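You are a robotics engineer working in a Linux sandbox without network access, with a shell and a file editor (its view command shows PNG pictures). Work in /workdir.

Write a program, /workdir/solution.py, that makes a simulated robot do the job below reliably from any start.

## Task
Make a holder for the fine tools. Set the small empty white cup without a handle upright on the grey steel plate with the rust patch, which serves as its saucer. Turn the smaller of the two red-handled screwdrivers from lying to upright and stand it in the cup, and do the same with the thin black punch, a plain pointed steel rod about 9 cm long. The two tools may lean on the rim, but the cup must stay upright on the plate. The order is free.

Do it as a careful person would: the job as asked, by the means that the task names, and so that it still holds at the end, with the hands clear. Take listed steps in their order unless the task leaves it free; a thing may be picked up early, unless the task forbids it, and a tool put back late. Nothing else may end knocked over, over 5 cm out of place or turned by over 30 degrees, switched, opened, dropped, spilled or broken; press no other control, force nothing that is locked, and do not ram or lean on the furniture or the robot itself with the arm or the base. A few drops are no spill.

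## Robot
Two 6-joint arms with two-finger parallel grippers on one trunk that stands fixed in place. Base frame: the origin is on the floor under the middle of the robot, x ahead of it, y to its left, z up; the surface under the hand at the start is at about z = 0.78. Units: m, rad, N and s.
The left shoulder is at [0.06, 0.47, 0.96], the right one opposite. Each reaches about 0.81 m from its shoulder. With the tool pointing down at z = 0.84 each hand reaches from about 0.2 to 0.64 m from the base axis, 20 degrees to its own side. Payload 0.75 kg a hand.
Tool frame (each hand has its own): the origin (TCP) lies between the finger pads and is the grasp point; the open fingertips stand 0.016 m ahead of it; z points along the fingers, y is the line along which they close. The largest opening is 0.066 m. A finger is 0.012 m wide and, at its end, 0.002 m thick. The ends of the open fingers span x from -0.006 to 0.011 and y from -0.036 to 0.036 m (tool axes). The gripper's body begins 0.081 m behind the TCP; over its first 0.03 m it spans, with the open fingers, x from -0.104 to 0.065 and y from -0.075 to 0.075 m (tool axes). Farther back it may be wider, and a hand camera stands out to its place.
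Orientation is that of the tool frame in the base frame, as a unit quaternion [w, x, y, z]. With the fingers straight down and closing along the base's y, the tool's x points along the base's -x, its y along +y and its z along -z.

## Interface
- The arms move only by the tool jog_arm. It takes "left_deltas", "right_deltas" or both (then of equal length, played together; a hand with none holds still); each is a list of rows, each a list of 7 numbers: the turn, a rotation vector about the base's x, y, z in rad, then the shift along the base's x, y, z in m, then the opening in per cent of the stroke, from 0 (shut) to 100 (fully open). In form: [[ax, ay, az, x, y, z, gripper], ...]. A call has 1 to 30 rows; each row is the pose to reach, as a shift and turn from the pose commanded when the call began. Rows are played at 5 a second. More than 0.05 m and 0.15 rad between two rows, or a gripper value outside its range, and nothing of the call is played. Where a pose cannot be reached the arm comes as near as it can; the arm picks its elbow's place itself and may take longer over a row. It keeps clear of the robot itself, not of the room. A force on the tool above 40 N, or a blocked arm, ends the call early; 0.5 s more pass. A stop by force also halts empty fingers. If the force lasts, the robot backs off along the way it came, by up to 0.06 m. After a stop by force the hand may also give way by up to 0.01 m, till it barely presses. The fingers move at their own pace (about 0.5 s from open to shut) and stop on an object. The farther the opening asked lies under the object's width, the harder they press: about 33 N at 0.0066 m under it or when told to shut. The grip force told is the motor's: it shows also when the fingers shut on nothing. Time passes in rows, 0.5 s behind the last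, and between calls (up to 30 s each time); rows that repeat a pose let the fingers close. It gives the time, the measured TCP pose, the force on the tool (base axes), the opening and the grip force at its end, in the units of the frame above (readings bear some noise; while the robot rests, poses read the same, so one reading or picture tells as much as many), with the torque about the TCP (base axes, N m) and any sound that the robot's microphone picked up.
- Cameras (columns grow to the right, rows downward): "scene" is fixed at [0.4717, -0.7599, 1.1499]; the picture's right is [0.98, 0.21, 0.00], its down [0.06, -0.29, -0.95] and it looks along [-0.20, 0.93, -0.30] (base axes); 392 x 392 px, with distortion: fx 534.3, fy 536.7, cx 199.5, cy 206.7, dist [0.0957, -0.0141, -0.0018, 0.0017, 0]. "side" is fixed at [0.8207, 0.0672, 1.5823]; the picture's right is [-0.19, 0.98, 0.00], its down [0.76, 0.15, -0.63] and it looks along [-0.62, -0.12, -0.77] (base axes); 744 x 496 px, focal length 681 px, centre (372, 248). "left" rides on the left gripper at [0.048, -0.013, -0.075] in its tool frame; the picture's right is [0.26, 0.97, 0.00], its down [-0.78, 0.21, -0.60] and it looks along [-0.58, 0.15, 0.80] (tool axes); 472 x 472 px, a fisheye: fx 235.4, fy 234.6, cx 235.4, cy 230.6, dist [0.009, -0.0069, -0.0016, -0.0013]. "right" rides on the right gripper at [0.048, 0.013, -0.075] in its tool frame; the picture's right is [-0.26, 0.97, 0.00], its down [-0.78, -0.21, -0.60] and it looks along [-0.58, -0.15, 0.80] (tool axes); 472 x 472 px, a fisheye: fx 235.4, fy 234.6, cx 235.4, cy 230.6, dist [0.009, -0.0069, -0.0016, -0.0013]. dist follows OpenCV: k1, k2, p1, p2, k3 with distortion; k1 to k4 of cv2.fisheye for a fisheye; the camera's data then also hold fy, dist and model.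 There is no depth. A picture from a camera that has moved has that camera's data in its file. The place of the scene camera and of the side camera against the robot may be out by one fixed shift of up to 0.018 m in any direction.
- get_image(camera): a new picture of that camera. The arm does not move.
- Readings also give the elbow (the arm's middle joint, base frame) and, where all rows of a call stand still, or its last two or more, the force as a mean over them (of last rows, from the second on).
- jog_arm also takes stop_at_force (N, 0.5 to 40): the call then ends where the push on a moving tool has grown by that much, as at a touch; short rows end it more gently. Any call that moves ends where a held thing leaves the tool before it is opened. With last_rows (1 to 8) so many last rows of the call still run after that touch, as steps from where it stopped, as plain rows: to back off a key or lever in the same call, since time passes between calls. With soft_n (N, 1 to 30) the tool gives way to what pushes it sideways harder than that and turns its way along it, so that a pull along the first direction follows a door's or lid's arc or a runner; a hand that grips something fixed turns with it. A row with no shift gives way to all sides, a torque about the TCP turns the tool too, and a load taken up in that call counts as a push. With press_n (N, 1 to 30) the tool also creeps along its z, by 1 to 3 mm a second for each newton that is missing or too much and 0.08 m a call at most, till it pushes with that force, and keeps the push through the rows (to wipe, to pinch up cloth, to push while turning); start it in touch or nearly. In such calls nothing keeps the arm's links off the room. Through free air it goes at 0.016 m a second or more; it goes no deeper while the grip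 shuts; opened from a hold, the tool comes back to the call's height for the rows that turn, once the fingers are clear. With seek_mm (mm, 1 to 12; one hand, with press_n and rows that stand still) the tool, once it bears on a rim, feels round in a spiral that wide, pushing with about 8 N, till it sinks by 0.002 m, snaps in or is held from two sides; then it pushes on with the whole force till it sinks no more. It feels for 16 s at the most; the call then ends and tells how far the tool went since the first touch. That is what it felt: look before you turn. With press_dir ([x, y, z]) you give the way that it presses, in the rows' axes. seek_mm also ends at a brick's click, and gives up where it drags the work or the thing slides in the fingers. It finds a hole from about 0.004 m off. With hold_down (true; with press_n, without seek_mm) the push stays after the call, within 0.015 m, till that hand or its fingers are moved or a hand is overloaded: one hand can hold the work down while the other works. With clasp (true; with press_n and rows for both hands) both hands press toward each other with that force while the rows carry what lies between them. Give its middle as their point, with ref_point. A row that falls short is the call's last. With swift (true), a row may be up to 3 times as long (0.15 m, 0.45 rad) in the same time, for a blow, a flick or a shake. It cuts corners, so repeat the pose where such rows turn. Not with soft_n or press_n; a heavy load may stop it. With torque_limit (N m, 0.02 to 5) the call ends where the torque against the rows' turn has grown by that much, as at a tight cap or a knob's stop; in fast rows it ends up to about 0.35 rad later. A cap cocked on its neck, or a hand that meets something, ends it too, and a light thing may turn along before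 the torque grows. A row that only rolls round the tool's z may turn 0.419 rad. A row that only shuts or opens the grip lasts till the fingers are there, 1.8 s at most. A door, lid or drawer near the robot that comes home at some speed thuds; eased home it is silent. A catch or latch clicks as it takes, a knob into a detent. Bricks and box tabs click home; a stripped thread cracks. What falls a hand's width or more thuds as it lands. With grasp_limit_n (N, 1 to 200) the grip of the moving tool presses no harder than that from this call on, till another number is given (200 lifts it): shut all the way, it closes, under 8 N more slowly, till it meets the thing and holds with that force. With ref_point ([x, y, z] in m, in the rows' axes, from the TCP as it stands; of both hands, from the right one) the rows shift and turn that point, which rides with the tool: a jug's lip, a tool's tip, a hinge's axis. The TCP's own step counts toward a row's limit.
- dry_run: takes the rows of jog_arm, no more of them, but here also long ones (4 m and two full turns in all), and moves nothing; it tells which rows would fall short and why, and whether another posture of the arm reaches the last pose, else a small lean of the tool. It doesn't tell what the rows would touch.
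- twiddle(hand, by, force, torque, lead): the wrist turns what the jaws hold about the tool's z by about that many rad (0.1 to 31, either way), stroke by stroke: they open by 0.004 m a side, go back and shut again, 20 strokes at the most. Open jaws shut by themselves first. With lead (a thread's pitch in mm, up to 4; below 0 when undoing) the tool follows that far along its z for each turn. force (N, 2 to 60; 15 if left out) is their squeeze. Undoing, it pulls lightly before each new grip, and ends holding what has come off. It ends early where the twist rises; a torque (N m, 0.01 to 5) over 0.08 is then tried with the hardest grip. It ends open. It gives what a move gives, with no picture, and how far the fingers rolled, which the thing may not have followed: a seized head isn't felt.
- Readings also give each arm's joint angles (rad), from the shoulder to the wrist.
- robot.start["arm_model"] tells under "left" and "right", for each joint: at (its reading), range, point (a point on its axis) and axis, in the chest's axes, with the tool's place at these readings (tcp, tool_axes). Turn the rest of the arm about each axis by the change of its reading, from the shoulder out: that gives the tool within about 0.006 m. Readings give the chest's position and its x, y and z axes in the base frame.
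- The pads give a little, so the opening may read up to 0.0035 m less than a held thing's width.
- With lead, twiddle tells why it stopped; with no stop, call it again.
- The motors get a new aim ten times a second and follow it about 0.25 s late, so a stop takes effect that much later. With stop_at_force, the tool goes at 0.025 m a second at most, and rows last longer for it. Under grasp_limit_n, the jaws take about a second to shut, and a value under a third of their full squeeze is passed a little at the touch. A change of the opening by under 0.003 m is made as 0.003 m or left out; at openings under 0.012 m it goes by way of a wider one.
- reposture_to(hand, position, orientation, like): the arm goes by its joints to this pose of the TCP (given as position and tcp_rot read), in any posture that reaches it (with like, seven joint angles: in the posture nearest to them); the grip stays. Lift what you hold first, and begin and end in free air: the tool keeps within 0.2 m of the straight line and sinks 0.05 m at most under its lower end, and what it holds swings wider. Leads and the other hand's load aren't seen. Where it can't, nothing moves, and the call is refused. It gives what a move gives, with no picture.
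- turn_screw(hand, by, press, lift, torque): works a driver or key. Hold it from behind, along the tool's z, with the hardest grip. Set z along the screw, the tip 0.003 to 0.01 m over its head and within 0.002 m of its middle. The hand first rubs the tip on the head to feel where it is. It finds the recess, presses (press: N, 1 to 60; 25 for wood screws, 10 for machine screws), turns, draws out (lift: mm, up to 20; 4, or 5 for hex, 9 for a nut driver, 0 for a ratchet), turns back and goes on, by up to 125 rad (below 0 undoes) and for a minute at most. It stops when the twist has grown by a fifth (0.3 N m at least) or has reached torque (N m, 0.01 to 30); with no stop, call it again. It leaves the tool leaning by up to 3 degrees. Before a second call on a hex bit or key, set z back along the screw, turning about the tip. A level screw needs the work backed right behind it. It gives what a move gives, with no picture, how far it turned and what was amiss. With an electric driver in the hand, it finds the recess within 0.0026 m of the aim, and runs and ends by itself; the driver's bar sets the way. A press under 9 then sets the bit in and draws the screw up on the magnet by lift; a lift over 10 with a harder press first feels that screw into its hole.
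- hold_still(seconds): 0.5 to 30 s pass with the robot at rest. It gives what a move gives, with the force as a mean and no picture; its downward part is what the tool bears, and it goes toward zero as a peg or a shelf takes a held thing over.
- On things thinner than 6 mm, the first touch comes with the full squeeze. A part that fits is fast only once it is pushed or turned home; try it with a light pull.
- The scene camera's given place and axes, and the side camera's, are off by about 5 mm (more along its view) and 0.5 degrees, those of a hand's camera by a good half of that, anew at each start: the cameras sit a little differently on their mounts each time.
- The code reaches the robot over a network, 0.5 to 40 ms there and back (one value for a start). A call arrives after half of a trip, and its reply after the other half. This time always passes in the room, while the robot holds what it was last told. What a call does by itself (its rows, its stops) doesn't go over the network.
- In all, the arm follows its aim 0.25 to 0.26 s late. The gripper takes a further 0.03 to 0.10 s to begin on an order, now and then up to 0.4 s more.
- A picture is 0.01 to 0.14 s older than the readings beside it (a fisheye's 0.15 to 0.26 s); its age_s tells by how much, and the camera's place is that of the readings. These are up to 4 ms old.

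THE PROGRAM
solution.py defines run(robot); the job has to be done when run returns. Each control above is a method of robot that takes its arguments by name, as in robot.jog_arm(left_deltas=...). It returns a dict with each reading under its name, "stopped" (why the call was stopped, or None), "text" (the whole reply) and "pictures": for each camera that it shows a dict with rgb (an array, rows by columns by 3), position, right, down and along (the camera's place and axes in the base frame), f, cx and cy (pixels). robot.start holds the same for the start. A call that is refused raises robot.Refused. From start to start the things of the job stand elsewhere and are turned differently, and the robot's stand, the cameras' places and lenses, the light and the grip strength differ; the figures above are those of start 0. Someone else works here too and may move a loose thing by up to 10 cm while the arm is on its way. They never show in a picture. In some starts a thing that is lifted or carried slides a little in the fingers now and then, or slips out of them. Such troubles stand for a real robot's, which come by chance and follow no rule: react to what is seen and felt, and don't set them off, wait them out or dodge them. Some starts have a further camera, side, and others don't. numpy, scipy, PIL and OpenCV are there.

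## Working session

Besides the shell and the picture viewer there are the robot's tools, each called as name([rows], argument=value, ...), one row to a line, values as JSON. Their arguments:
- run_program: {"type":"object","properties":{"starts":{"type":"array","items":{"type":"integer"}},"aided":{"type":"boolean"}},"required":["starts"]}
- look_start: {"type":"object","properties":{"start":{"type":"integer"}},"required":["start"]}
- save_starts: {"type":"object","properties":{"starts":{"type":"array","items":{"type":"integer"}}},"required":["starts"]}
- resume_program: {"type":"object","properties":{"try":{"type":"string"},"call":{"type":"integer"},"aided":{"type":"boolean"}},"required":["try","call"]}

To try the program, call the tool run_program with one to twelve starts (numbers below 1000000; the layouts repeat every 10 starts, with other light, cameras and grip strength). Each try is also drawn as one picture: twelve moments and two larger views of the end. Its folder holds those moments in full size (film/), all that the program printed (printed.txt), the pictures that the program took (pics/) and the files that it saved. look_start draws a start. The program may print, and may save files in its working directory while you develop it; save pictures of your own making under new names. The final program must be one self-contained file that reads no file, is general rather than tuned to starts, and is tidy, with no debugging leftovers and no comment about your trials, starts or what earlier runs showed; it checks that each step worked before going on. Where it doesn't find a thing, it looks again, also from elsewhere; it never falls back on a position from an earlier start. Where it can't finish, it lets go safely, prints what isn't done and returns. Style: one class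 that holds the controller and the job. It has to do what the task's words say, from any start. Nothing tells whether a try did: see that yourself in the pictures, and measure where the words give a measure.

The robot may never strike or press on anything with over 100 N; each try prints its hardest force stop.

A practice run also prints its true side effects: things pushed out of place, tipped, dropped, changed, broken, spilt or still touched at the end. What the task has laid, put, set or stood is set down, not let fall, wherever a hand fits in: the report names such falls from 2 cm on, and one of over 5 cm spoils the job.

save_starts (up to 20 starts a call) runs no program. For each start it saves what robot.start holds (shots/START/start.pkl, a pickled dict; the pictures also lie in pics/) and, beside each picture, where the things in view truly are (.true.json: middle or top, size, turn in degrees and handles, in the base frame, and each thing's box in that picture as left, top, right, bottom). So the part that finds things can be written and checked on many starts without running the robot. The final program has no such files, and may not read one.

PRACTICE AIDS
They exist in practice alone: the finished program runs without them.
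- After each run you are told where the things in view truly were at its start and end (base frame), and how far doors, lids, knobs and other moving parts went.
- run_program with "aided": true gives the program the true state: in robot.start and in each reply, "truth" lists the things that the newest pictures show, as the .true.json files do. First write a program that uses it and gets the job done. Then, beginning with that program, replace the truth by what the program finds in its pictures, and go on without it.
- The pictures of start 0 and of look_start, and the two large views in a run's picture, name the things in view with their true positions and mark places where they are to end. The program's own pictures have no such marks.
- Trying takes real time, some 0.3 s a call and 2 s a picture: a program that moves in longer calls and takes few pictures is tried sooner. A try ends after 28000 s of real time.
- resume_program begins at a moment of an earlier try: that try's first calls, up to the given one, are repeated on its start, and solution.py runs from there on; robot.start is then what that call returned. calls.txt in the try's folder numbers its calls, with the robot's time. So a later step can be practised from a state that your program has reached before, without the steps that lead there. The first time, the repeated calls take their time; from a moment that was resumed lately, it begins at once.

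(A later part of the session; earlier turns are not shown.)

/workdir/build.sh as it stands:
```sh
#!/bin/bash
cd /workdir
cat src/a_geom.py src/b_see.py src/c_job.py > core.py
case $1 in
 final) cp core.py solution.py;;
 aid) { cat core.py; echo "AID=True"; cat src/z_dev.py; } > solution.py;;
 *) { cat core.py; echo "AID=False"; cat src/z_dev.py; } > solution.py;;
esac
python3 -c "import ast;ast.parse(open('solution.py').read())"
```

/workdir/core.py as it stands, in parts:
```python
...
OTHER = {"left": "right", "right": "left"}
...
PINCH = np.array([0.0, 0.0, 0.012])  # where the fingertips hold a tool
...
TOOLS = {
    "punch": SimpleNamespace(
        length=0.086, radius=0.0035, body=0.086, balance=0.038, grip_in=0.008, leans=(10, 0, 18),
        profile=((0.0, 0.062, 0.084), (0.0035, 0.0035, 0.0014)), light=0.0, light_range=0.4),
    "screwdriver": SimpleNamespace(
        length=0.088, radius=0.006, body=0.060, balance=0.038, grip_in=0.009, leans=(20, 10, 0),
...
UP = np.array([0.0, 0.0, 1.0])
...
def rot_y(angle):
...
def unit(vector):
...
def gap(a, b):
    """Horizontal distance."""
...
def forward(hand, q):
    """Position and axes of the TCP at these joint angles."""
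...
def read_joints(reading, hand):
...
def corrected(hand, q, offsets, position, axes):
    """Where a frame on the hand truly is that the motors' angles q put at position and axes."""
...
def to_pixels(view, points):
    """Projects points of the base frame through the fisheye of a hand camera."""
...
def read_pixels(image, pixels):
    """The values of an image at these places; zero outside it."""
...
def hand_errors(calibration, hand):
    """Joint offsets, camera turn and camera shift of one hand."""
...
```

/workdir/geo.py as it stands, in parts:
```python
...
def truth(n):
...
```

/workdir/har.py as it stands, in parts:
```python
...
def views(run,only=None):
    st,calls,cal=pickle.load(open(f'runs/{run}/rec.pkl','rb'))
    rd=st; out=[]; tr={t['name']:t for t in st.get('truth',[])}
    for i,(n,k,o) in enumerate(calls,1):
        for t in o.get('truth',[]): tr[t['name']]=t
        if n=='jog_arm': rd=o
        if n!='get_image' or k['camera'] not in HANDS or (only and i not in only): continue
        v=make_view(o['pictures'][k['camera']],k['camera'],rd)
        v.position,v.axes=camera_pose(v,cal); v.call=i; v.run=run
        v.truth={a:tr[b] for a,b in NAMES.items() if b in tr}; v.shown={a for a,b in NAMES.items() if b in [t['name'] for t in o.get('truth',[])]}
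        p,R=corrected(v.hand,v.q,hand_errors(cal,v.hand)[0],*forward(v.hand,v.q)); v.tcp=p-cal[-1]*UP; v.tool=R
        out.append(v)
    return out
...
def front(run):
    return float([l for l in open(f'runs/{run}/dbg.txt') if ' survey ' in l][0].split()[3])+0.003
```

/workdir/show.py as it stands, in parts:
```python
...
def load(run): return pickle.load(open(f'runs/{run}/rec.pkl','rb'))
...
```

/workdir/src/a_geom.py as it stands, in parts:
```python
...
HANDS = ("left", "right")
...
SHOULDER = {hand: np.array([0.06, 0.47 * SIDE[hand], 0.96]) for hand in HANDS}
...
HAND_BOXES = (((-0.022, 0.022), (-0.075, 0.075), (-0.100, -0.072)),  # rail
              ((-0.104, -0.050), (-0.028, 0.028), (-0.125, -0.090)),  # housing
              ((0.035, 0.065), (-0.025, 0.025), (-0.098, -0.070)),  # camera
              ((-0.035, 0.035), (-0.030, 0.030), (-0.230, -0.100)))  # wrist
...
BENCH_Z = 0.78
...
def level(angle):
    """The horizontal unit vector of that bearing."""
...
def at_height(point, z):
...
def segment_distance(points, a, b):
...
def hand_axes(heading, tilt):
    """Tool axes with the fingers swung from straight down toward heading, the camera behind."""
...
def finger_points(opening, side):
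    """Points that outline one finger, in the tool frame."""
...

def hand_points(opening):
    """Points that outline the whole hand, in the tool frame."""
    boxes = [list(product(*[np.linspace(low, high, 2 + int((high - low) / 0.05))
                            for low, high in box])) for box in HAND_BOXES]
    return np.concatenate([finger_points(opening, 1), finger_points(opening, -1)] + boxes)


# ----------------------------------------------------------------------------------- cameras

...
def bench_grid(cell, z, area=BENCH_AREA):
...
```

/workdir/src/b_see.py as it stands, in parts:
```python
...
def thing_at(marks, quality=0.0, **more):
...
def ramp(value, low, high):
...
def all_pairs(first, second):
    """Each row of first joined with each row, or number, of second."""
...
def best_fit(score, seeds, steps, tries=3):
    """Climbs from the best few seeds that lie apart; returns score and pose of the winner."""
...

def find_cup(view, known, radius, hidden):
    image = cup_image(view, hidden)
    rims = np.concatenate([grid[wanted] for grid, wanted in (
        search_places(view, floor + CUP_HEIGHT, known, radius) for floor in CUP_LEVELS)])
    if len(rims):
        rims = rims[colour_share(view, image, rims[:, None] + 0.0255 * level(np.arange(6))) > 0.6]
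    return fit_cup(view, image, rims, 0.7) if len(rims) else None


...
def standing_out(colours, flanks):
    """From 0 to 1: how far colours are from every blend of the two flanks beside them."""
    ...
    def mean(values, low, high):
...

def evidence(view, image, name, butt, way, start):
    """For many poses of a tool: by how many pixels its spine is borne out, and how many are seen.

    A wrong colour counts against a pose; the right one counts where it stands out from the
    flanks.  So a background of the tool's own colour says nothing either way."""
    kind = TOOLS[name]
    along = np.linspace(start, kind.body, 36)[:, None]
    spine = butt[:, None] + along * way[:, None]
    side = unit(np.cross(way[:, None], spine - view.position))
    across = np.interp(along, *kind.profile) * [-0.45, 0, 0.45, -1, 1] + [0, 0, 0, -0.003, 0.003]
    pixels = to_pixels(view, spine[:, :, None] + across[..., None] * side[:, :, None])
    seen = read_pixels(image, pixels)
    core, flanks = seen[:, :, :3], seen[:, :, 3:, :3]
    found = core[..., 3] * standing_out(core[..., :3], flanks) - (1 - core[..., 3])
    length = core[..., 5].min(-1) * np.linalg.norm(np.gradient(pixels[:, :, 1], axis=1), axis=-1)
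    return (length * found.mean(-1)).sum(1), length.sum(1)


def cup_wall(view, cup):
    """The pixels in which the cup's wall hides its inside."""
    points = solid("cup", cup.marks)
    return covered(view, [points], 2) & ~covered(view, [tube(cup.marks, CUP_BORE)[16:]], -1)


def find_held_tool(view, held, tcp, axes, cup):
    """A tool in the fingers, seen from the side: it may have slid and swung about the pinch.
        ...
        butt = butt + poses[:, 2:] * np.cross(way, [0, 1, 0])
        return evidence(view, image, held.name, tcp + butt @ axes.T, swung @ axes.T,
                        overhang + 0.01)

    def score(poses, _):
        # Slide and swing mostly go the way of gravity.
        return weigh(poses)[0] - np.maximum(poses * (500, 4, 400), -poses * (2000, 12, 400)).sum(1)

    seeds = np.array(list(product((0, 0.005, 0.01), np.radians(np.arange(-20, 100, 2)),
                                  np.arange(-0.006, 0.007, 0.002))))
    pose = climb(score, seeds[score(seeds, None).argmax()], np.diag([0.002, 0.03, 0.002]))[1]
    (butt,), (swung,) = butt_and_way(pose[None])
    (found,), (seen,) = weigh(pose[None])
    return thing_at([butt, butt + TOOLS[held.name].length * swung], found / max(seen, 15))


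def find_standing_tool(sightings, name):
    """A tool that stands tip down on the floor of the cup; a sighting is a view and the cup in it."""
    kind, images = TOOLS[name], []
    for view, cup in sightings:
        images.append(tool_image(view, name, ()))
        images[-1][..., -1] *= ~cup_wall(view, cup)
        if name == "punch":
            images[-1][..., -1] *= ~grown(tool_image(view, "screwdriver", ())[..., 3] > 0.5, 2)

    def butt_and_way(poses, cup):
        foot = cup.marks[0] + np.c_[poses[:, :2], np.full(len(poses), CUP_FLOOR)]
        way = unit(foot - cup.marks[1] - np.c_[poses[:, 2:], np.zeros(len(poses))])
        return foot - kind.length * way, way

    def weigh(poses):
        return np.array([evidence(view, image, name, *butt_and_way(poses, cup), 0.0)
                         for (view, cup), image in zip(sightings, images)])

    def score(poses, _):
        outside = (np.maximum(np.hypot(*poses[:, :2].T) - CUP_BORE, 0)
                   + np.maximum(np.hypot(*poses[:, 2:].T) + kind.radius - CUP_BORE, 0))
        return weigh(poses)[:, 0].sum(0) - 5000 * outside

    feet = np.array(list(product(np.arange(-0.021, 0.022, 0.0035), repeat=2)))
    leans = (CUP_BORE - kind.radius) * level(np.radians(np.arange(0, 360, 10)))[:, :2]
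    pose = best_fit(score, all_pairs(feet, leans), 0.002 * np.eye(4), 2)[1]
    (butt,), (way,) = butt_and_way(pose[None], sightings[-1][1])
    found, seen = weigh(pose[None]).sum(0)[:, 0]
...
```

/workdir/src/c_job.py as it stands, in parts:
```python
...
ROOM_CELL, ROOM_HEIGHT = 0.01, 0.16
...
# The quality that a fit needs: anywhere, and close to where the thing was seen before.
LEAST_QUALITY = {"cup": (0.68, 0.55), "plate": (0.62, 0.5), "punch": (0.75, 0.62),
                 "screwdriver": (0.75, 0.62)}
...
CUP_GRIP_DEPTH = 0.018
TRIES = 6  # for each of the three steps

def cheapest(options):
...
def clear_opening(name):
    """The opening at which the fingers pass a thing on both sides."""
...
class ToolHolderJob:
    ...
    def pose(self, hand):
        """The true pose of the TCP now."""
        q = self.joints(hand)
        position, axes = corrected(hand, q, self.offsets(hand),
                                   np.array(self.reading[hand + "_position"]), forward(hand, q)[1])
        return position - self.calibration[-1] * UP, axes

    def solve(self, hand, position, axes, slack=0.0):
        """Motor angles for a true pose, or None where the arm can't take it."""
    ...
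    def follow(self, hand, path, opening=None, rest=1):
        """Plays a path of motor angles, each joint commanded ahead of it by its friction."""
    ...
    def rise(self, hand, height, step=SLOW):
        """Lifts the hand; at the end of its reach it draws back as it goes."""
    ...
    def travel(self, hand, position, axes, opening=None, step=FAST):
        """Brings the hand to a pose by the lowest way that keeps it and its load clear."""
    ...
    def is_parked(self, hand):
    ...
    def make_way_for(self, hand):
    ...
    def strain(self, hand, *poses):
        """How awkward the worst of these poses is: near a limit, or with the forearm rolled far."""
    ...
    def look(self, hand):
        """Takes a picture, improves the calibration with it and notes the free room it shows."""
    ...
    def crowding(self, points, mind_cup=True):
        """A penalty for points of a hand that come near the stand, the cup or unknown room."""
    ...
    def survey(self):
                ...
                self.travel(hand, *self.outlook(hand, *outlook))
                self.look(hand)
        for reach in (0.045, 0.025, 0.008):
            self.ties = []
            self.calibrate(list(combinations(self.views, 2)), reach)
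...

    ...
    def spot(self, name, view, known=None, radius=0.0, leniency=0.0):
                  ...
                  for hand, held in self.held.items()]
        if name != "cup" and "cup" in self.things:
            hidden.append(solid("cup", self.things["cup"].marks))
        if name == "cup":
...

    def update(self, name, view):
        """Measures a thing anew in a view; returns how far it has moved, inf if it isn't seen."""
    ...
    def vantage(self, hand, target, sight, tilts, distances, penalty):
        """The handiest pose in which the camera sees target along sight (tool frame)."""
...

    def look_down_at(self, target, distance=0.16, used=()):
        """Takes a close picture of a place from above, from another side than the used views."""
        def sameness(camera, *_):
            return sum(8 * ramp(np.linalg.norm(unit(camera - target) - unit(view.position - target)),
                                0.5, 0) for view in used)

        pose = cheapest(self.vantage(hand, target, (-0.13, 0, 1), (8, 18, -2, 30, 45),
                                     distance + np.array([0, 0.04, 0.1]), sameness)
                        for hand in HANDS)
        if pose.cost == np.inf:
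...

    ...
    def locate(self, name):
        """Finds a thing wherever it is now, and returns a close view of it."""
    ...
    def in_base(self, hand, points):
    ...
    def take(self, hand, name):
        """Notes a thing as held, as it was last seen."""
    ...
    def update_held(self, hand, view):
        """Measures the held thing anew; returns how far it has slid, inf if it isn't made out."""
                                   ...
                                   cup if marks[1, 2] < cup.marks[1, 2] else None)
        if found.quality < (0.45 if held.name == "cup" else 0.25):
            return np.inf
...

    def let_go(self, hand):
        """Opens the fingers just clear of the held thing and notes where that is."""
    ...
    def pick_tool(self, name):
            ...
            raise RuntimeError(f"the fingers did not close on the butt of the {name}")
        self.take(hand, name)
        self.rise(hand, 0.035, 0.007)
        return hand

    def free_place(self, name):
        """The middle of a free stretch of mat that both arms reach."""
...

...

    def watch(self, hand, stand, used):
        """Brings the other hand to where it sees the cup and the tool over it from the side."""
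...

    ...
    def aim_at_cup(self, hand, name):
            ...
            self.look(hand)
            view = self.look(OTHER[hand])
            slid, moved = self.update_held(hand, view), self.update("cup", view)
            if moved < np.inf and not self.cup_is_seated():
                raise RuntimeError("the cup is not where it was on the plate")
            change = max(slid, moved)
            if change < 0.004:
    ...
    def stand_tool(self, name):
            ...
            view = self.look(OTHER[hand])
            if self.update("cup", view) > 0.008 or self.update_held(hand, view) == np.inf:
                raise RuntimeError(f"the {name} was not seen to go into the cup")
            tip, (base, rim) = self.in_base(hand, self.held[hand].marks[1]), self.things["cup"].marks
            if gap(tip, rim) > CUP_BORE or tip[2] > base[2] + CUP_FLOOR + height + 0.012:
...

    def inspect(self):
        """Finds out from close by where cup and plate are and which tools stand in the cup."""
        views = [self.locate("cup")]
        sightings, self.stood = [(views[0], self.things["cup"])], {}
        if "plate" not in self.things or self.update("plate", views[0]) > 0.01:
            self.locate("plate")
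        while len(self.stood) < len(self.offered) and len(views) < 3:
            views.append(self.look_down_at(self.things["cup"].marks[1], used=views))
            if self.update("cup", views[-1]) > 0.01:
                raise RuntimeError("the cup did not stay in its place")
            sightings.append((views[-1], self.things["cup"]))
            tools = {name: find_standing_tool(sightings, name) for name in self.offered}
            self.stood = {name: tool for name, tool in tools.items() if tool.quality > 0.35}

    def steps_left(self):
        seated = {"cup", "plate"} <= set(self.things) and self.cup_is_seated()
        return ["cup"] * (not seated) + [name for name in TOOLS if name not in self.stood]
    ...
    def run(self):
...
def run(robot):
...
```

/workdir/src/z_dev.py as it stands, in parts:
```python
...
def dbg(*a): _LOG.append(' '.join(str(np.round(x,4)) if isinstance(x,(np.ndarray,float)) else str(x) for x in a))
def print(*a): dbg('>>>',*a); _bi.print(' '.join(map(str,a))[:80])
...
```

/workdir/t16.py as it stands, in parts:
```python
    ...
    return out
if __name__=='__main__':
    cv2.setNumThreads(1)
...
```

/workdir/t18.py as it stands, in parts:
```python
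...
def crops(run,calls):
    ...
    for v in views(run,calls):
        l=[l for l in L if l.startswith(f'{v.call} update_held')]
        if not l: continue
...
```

View /workdir/my/v.png

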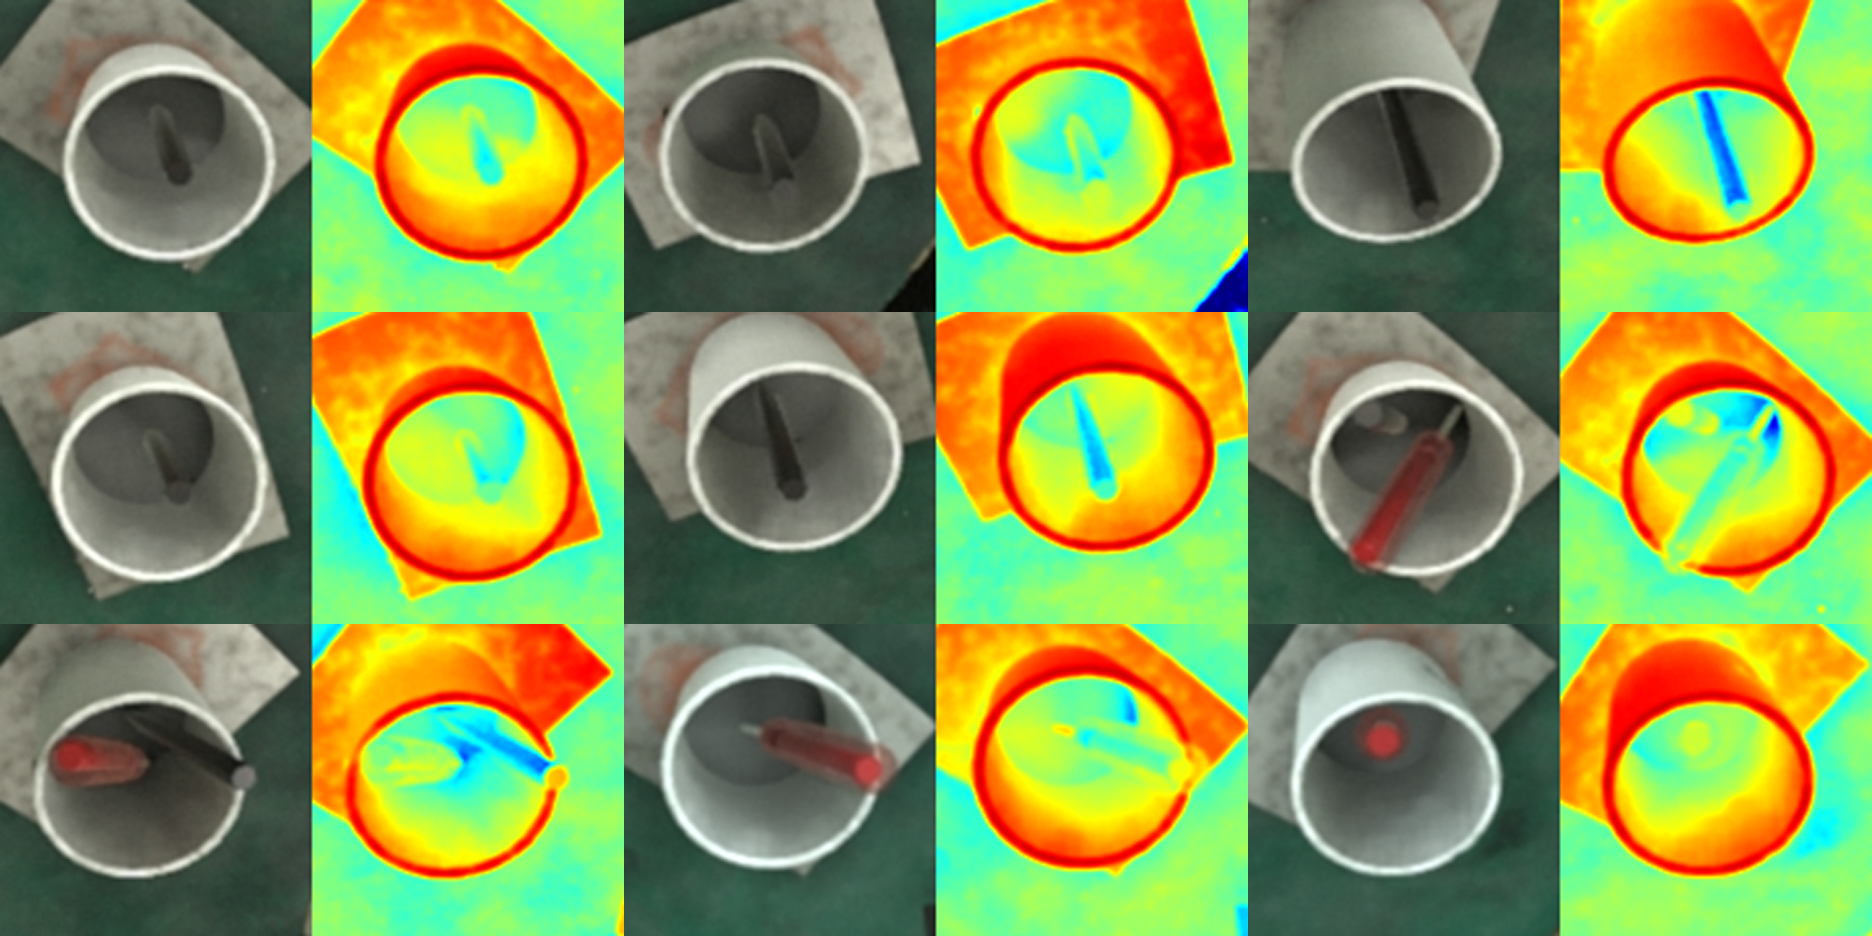

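```bash
cd /workdir
python3 - <<'E'
import re
p='/workdir/src/b_see.py'; s=open(p).read()
old=s[s.index('def evidence('):s.index('def cup_wall(')]
new='''def evidence(view, image, name, butt, way, start):
    """For many poses of a tool: by how many pixels its spine is borne out, and how many are seen.

    A wrong colour counts against a pose; the right one counts where it stands out from the
    flanks.  So a background of the tool's own colour says nothing either way.  The punch, which
    mirrors the ceiling as it lies, looks black when it is upright."""
    kind = TOOLS[name]
    along = np.linspace(start, min(kind.body, kind.length - 0.01), 36)[:, None]
    spine = butt[:, None] + along * way[:, None]
    side = unit(np.cross(way[:, None], spine - view.position))
    across = np.interp(along, *kind.profile) * [-0.4, 0, 0.4, -1, 1] + [0, 0, 0, -0.003, 0.003]
    pixels = to_pixels(view, spine[:, :, None] + across[..., None] * side[:, :, None])
    core, flanks = np.split(read_pixels(image, pixels), [3], axis=2)
    if name == "punch":
        clear = ramp(flanks[..., 2].min(-1, keepdims=True) - core[..., 2], 0.2, 1.0)
        possible = np.maximum(clear, ramp(core[..., 2], -0.6, -1.6))
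    else:
        possible = core[..., 3]
        clear = possible * standing_out(core[..., :3], flanks[..., :3])
    length = core[..., 5].min(-1) * np.linalg.norm(np.gradient(pixels[:, :, 1], axis=1), axis=-1)
    return (length * (clear + possible - 1).mean(-1)).sum(1), length.sum(1)


'''
s=s.replace(old,new)
open(p,'w').write(s)
E
./build.sh dev
cat > t20.py <<'E'
# held tool in watcher views, with true and with wrong priors
from har import *
import sys,re
from multiprocessing import Pool
NOM={'punch':np.array([[-0.0068,0,0.0117],[0.0776,0,0.0286]]),'screwdriver':np.array([[-0.006,0,0.0081],[0.0757,0,0.040]])}
def ang(m): w=m[1]-m[0]; return np.degrees(np.arctan2(w[2],w[0]))
def one(run):
    L=open(f'runs/{run}/dbg.txt').read().split('\n'); out=[]
    st,calls,cal=pickle.load(open(f'runs/{run}/rec.pkl','rb'))
    todo={int(l.split()[0]):l.split()[2] for l in L if re.match(r'\d+ update_held (punch|screw)',l)}
    for v in views(run,set(todo)):
        name=todo[v.call]; hand=OTHER[v.hand]
        rd=[o for n,k,o in calls[:v.call] if n!='get_image'][-1]; q=read_joints(rd,hand)
        tcp,axes=corrected(hand,q,hand_errors(cal,hand)[0],np.array(rd[hand+'_position']),forward(hand,q)[1]); tcp=tcp-cal[-1]*UP
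        lc=[l for l in L[:[i for i,l in enumerate(L) if l.startswith(f'{v.call} update_held')][0]] if 'find_cup' in l and '(0.' in l][-1]
        cup=thing_at(eval(lc[lc.index('('):])[1])
        off=np.array(v.truth['cup']['centre'])-cup.marks.mean(0)
        res=[]
        for sw in (0,-0.3,-0.7):
            m=(NOM[name]-PINCH)@rot_y(sw)+PINCH
            tip=tcp+axes@NOM[name][1]
            f=find_held_tool(v,thing_at(m,name=name),tcp,axes,cup if tip[2]<cup.marks[1,2] else None)
            mid=tcp+axes@f.marks.mean(0)
            res.append(f'q {f.quality:5.2f} a {ang(f.marks):4.0f} d {1000*np.linalg.norm(np.array(v.truth[name]["centre"])-off-mid):4.0f}')
        out.append(f'{run[-7:]} {v.call:3d} {name[:5]} | '+' | '.join(res))
    return out
if __name__=='__main__':
    cv2.setNumThreads(1)
    print('\n'.join(sum(Pool(2).map(one,[r for r in sorted(os.listdir('runs')) if r.startswith(tuple(sys.argv[1:]))]),[])))
E
python3 t20.py 008 | grep punch
```

```text
_start0 152 punch | q  0.96 a   11 d    3 | q  0.97 a   11 d    3 | q  1.00 a   11 d    4
_start0 156 punch | q  0.88 a   11 d    1 | q  0.87 a   11 d    1 | q  0.88 a   11 d    1
_start0 160 punch | q  0.97 a   11 d    2 | q  0.98 a   10 d    2 | q  0.98 a   11 d    2
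_start0 189 punch | q  0.96 a   11 d    3 | q  0.99 a   10 d    3 | q  0.99 a   10 d    3
_start0 193 punch | q  0.91 a   10 d    2 | q  0.91 a    9 d    2 | q  0.91 a    9 d    2
_start0 196 punch | q  0.87 a   10 d    8 | q  0.87 a   10 d    8 | q  0.90 a    9 d    7
_start0 202 punch | q  0.88 a   11 d    2 | q  0.88 a   11 d    2 | q  0.87 a   10 d    2
_start0 204 punch | q  0.90 a   11 d    3 | q  0.88 a   10 d    2 | q  0.89 a   10 d    3
start12  62 punch | q  0.97 a   11 d    4 | q  0.97 a   10 d    4 | q  1.00 a   10 d    4
start12  68 punch | q  0.57 a   10 d    8 | q  0.55 a    9 d    5 | q  0.55 a    9 d    4
start12  74 punch | q  0.99 a   11 d    5 | q  1.00 a   10 d    4 | q  1.00 a   10 d    3
start12  80 punch | q  0.67 a   10 d    8 | q  0.67 a   10 d    6 | q  0.66 a   10 d    5
start12 110 punch | q  0.99 a   11 d    2 | q  0.99 a    9 d    1 | q  0.99 a    9 d    1
start12 116 punch | q  0.36 a    8 d    4 | q  0.40 a    7 d    3 | q  0.42 a    8 d    3
start12 120 punch | q  0.95 a   11 d    2 | q  0.98 a   10 d    2 | q  0.98 a   10 d    2
start12 124 punch | q  0.02 a    5 d    5 | q -0.07 a  -27 d   24 | q  0.04 a  -43 d   34
start12 130 punch | q  1.00 a   11 d    4 | q  1.00 a    9 d    4 | q  1.00 a    8 d    5
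start12 134 punch | q  1.00 a   11 d    4 | q  1.00 a    8 d    4 | q  1.00 a    8 d    5
_start6  59 punch | q  0.94 a   12 d    4 | q  0.93 a   12 d    3 | q  0.92 a   11 d    3
_start6  61 punch | q  0.92 a   13 d    5 | q  0.92 a   12 d    5 | q  0.92 a   12 d    5
_start6  63 punch | q  0.63 a   11 d    4 | q  0.61 a   10 d    4 | q  0.63 a   11 d    4
_start8  53 punch | q  0.99 a   11 d    1 | q  0.98 a    9 d    2 | q  0.99 a    9 d    2
_start8  57 punch | q  1.00 a   11 d    1 | q  1.00 a   10 d    2 | q  1.00 a   10 d    2
_start8  61 punch | q  1.00 a   10 d    3 | q  1.00 a    9 d    3 | q  0.99 a    9 d    3
_start8  66 punch | q -0.23 a   17 d    3 | q -0.24 a   18 d    3 | q -0.25 a   19 d    3
_start8  90 punch | q  0.99 a   11 d    3 | q  0.99 a   10 d    3 | q  0.99 a   10 d    3
_start8  94 punch | q  1.00 a   11 d    2 | q  0.98 a    9 d    1 | q  1.00 a   10 d    2
_start8  98 punch | q  0.93 a   10 d    4 | q  0.94 a   10 d    4 | q  0.94 a   10 d    4
_start8 152 punch | q  0.99 a   10 d    1 | q  1.00 a    9 d    1 | q  0.99 a    9 d    1
_start8 156 punch | q  1.00 a   11 d    2 | q  0.98 a   10 d    2 | q  1.00 a    9 d    2
_start8 160 punch | q  0.97 a   10 d    4 | q  0.94 a    9 d    4 | q  0.94 a    9 d    4
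_start8 166 punch | q  0.30 a   16 d    2 | q  0.30 a   17 d    2 | q  0.78 a  -60 d   43
_start8 192 punch | q  0.99 a   11 d    1 | q  0.99 a   11 d    1 | q  0.99 a   11 d    1
_start8 196 punch | q  1.00 a   12 d    2 | q  1.00 a   11 d    2 | q  0.98 a   11 d    3
_start8 200 punch | q  0.97 a   12 d    3 | q  0.97 a   12 d    3 | q  0.97 a   12 d    3
_start8 228 punch | q  0.99 a   12 d    1 | q  0.99 a   12 d    1 | q  0.99 a   12 d    2
_start8 232 punch | q  1.00 a   13 d    1 | q  0.98 a   12 d    1 | q  1.00 a   12 d    2
_start8 236 punch | q  0.93 a   12 d    6 | q  0.93 a   12 d    6 | q  0.93 a   12 d    6
```

```bash
cd /workdir && python3 - <<'E'
p='/workdir/src/b_see.py'; s=open(p).read()
s=s.replace('''    seeds = np.array(list(product((0, 0.005, 0.01), np.radians(np.arange(-20, 100, 2)),
                                  np.arange(-0.006, 0.007, 0.002))))
''','''    swings = np.radians(np.arange(-10, 105, 2)) - np.arctan2(way[2], way[0])
    seeds = np.array(list(product((0, 0.005, 0.01), swings, np.arange(-0.006, 0.007, 0.002))))
''')
s=s.replace('''    pose = best_fit(score, all_pairs(feet, leans), 0.002 * np.eye(4), 2)[1]
''','''    seeds = np.r_[all_pairs(feet, leans), np.c_[feet, feet]]  # on the rim, or balanced upright
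    pose = best_fit(score, seeds, 0.002 * np.eye(4), 2)[1]
''')
open(p,'w').write(s)
E
./build.sh dev
cat > t21.py <<'E'
# standing check: groups of views at inspections (empty hands, near cup)
from har import *
import sys,re
from multiprocessing import Pool
def one(run):
    L=open(f'runs/{run}/dbg.txt').read().split('\n'); out=[]; groups=[]; cur=[]
    for i,l in enumerate(L):
        m=re.match(r'(\d+) update cup (\d\S*)',l)
        if m:
            lc=[x for x in L[i-2:i] if 'find_cup' in x and '(0.' in x]
            if lc: cur.append((int(m.group(1)),eval(lc[0][lc[0].index('('):])[1]))
        if re.match(r'\d+ (grip|approach|hover|move)',l): cur=[]
        if re.match(r'\d+ inspect',l):
            if len(cur)>1: groups.append(cur[-3:])
            cur=[]
    V={v.call:v for v in views(run,{c for g in groups for c,_ in g})}
    for g in groups:
        S=[(V[c],thing_at(m)) for c,m in g]; v=S[-1][0]; row=f'{run[-7:]} {g[0][0]:3d} '
        row+='ang '+' '.join(f'{np.degrees(np.arccos(unit(x.position-c.marks[1])[2])):2.0f}' for x,c in S).ljust(9)
        for name in TOOLS:
            t=np.array(v.truth[name]['centre']); inside=gap(t,v.truth['cup']['centre'])<0.03
            row+=f' | {name[:5]} {"IN " if inside and t[2]<0.845 else "RIM" if inside else "-- "} '+' '.join(f'{find_standing_tool(S[:k],name).quality:5.2f}' for k in range(2,len(S)+1)).ljust(11)
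        out.append(row)
    return out
if __name__=='__main__':
    cv2.setNumThreads(1)
    print('\n'.join(sum(Pool(2).map(one,[r for r in sorted(os.listdir('runs')) if r.startswith(tuple(sys.argv[1:]))]),[])))
E
time python3 t21.py 008
```

```text
_start0  61 ang 26 26 52  | punch --   0.06  0.01 | screw --  -0.01 -0.01
_start0  89 ang 26 26 52  | punch --   0.03  0.03 | screw --  -0.56 -0.00
_start0 242 ang 25 25 37  | punch --  -0.01 -0.02 | screw --  -0.46 -0.04
_start0 284 ang 26 25 37  | punch --  -0.23 -0.01 | screw --  -0.44 -0.01
_start0 320 ang 26 25 37  | punch --  -0.29 -0.03 | screw --  -0.46 -0.08
_start0 356 ang 27 25 37  | punch --   0.02 -0.06 | screw --  -0.48 -0.10
_start0 398 ang 25 26 37  | punch --  -0.00 -0.01 | screw --  -0.44 -0.01
_start0 438 ang 27 26 37  | punch --   0.02 -0.04 | screw --  -0.48 -0.05
_start0 486 ang 27 25 37  | punch --   0.03 -0.04 | screw --  -0.00 -0.13
_start6  69 ang 17 16 38  | punch IN   0.01  0.45 | screw --  -0.39 -0.19
_start6  97 ang 15 26     | punch IN   0.19       | screw --  -0.00      
_start6 128 ang 16 26     | punch IN   0.28       | screw IN   0.96      
_start8 273 ang 16 26     | punch --   0.00       | screw IN   0.65      
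real	0m17.274s
user	0m20.632s
sys	0m1.409s
```

```bash
cd /workdir && cat > t22.py <<'E'
import pickle,sys,os,numpy as np
for run in sorted(os.listdir('runs')):
    if not run.startswith(tuple(sys.argv[1:])): continue
    st,calls,cal=pickle.load(open(f'runs/{run}/rec.pkl','rb'))
    prev=st
    for i,(n,k,o) in enumerate(calls,1):
        if n=='get_image': continue
        if o.get('stopped') and 'left the' in o['stopped']:
            h='left' if 'left_deltas' in k else 'right'
            print(run,i,h,o['stopped'][:18],'rows',len(k[h+'_deltas']),'from',np.round(prev[h+'_position'],3),'at',np.round(o[h+'_position'],3),'op',prev[h+'_opening'],o[h+'_opening'],[ (kk,v) for kk,v in o.items() if 'sound' in kk or 'heard' in kk])
        prev=o
E
python3 t22.py 007 008; grep -i -E "sound|thud|hear" runs/008_start0/dbg.txt | head -3; sed -n 53,57p runs/008_start0/calls.txt | cut -c1-200
```

```text
007_start12 60 right stopped in row 6 ( rows 6 from [ 0.319 -0.025  0.798] at [ 0.318 -0.026  0.828] op 0.0054 0.0 []
007_start12 77 left stopped in row 7 ( rows 7 from [0.41  0.226 0.796] at [0.41  0.226 0.829] op 0.0104 0.0 []
007_start12 102 left stopped in row 7 ( rows 7 from [0.406 0.224 0.796] at [0.404 0.225 0.827] op 0.0104 0.0 []
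007_start6 57 left stopped in row 6 ( rows 6 from [0.276 0.146 0.797] at [0.277 0.146 0.831] op 0.0055 0.0 []
008_start0 55 right stopped in row 6 ( rows 30 from [ 0.328 -0.015  0.83 ] at [ 0.327 -0.016  0.958] op 0.0055 0.0 []
008_start0 83 right stopped in row 8 ( rows 30 from [ 0.308 -0.081  0.83 ] at [ 0.32  -0.081  0.96 ] op 0.0055 0.0 []
008_start0 112 left stopped in row 6 ( rows 6 from [ 0.317 -0.014  0.805] at [ 0.317 -0.012  0.834] op 0.0055 0.0 []
008_start0 235 left stopped in row 7 ( rows 30 from [0.373 0.055 0.835] at [0.373 0.047 0.967] op 0.0055 0.0 []
008_start8 121 right stopped in row 6 ( rows 6 from [0.297 0.038 0.8  ] at [0.297 0.036 0.829] op 0.0056 0.0 []
53 98.8 s get_image
54 101.3 s jog_arm
55 103.5 s jog_arm
56 104.2 s reposture_to
57 105.7 s jog_arm
```

```bash
cd /workdir && python3 - <<'E'
p='/workdir/src/a_geom.py'; s=open(p).read()
old=s[s.index('def hand_points('):s.index('# ----------------------------------------------------------------------------------- cameras')]
new='''def hand_parts(opening):
    """For each convex part of the hand, points that outline it in the tool frame."""
    boxes = [np.array(list(product(*[np.linspace(low, high, 2 + int((high - low) / 0.05))
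                                     for low, high in box]))) for box in HAND_BOXES]
    return [finger_points(opening, 1), finger_points(opening, -1)] + boxes


def hand_points(opening):
    return np.concatenate(hand_parts(opening))


'''
s=s.replace(old,new); open(p,'w').write(s)

p='/workdir/src/c_job.py'; s=open(p).read()
def rep(a,b):
    global s
    assert s.count(a)==1,(s.count(a),a)
    s=s.replace(a,b)
rep('"cup": (0.68, 0.55)','"cup": (0.68, 0.45)')
rep('TRIES = 6 ','TRIES = 10 ')
rep('''        if name != "cup" and "cup" in self.things:
            hidden.append''','''        other = OTHER[view.hand]
        if view is self.views[-1] and not self.is_parked(other):
            hidden += [self.in_base(other, part)
                       for part in hand_parts(self.reading[other + "_opening"])]
        if name != "cup" and "cup" in self.things:
            hidden.append''')
rep('''        if found.quality < (0.45 if held.name == "cup" else 0.25):''','''        if found.quality < 0.45:''')
rep('''    def look_down_at(self, target, distance=0.16, used=()):
        """Takes a close picture of a place from above, from another side than the used views."""
        def sameness(camera, *_):
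            return sum(8 * ramp(np.linalg.norm(unit(camera - target) - unit(view.position - target)),
                                0.5, 0) for view in used)

        pose = cheapest(self.vantage(hand, target, (-0.13, 0, 1), (8, 18, -2, 30, 45),
                                     distance + np.array([0, 0.04, 0.1]), sameness)
''','''    def look_down_at(self, target, distance=0.16, used=(), tilts=(8, 18, -2, 30, 45)):
        """Takes a close picture of a place from above, from another side than the used views."""
        def sameness(camera, *_):
            return sum(10 * ramp(np.linalg.norm(unit(camera - target) - unit(view.position - target)),
                                 0.025 * max(tilts[0], 20), 0) for view in used)

        pose = cheapest(self.vantage(hand, target, (-0.13, 0, 1), tilts,
                                     distance + np.array([0, 0.04, 0.1]), sameness)
''')
old=s[s.index('    def free_place('):s.index('    def watch(')]
new='''    def free_places(self, hand):
        """The middles of a few free stretches of mat, best within reach of both arms."""
        places, free = bench_grid(ROOM_CELL, BENCH_Z), self.seen_mat.copy()
        for name, thing in self.things.items():
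            if name != self.held[hand].name:
                free &= gap(places, thing.marks.mean(0)) > (0.045 if name in TOOLS else 0.07)
        room = ROOM_CELL * cv2.distanceTransform(free.astype(np.uint8), cv2.DIST_L2, 5)
        cost = 8 * ramp(room, 0.06, 0.0) + sum(
            (1 + 3 * (each == hand)) * ramp(gap(places, SHOULDER[each]), 0.52, 0.6) for each in HANDS)
        cost += 2 * gap(places, self.pose(hand)[0])
        for _ in range(5):
            best = np.unravel_index(cost.argmin(), cost.shape)
            yield cost[best], places[best]
            cost = np.where(gap(places, places[best]) < 0.035, np.inf, cost)

    def lay_down(self, hand):
        """Lays the held tool on free mat, handy for the arm nearer the cup.

        The hand comes down on an arc round the tip's place: however the tool has swung, its tip
        lands there and it is turned flat."""
        held, options = self.held[hand], []
        way, length = unit(held.marks[1] - held.marks[0]), np.linalg.norm(held.marks[1] - PINCH)
        lean = np.clip(np.arctan2(way[2], way[0]), 0, 0.35)
        nearer = min(SHOULDER.values(), key=lambda at: gap(at, self.things["cup"].marks[0]))
        body = hand_points(clear_opening(held.name))
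        for (cost, place), heading in product(self.free_places(hand), np.radians(range(0, 360, 15))):
            axes, flat = hand_axes(heading, -lean), -level(heading)
            tip = at_height(place + length / 2 * flat - axes @ PINCH,
                            BENCH_Z - (body @ axes[2]).min())
            arc = [tip + length * (np.sin(slope) * UP - np.cos(slope) * flat)
                   for slope in np.linspace(1.4, 0, 15)]
            cost += self.strain(hand, (arc[0], axes), (arc[-1], axes))
            if cost < np.inf:
                cost += sum(self.crowding(body @ axes.T + position) for position in arc[::7]) / 2
                cost -= 2 * flat @ unit(at_height(nearer - place, 0))
            options.append(SimpleNamespace(cost=cost, arc=arc, axes=axes,
                                           marks=place + np.outer([-0.5, 0.5], length * flat)))
        plan = cheapest(options)
        self.make_way_for(hand)
        self.travel(hand, plan.arc[0], plan.axes)
        path = [self.solve(hand, position, plan.axes, slack=0.1) for position in plan.arc[1:]]
        self.follow(hand, [q for q in path if q is not None])
        self.let_go(hand)
        self.things[held.name] = thing_at(plan.marks)
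        self.offered.discard(held.name)
        self.rise(hand, 0.05)

'''
s=s.replace(old,new)
rep('''        self.take(hand, name)
        self.rise(hand, 0.035, 0.007)''','''        self.take(hand, name)
        self.seen_mat |= segment_distance(bench_grid(ROOM_CELL, BENCH_Z),
                                          *self.things[name].marks) < 0.012
        self.rise(hand, 0.035, 0.007)''')
rep('''            self.look(hand)
            view = self.look(OTHER[hand])
            slid''','''            view = self.look(OTHER[hand])
            slid''')
rep('''            if self.update("cup", view) > 0.008 or self.update_held(hand, view) == np.inf:
                raise RuntimeError(f"the {name} was not seen to go into the cup")
''','''            slid, moved = self.update_held(hand, view), self.update("cup", view)
            if 0.008 < moved < np.inf or (height > 0 and max(slid, moved) == np.inf):
                raise RuntimeError(f"the {name} was not seen to go into the cup")
''')
old=s[s.index('    def inspect('):s.index('    def steps_left(')]
new='''    def inspect(self):
        """Finds out from close by where cup and plate are and which tools stand in the cup."""
        view, sightings, self.stood = self.locate("cup"), [], {}
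        if "plate" not in self.things or self.update("plate", view) > 0.01:
            self.locate("plate")
        while len(self.stood) < len(self.offered) and len(sightings) < 4:
            view = self.look_down_at(self.things["cup"].marks[1], 0.16,
                                     [used for used, _ in sightings], (32, 40, 24, 48))
            if self.update("cup", view) > 0.01:
                raise RuntimeError("the cup did not stay in its place")
            sightings.append((view, self.things["cup"]))
            if len(sightings) > 1:
                tools = {name: find_standing_tool(sightings, name) for name in self.offered}
                self.stood = {name: tool for name, tool in tools.items() if tool.quality > 0.25}

'''
s=s.replace(old,new)
open(p,'w').write(s)
E
./build.sh dev; grep -E "update_held screw" -B1 runs/008_start{0,6,8}/dbg.txt -h | grep find | awk '{print $3}' | tr '\n' ' '
```

```text
(0.9, (0.92, (0.83, (0.88, (0.92, (0.83, (0.89, (0.85, (0.93, (0.87, (0.94, (0.93, (0.9, (0.97, (0.97, (0.91, (0.76, (0.83, (0.83, (0.38, 
```

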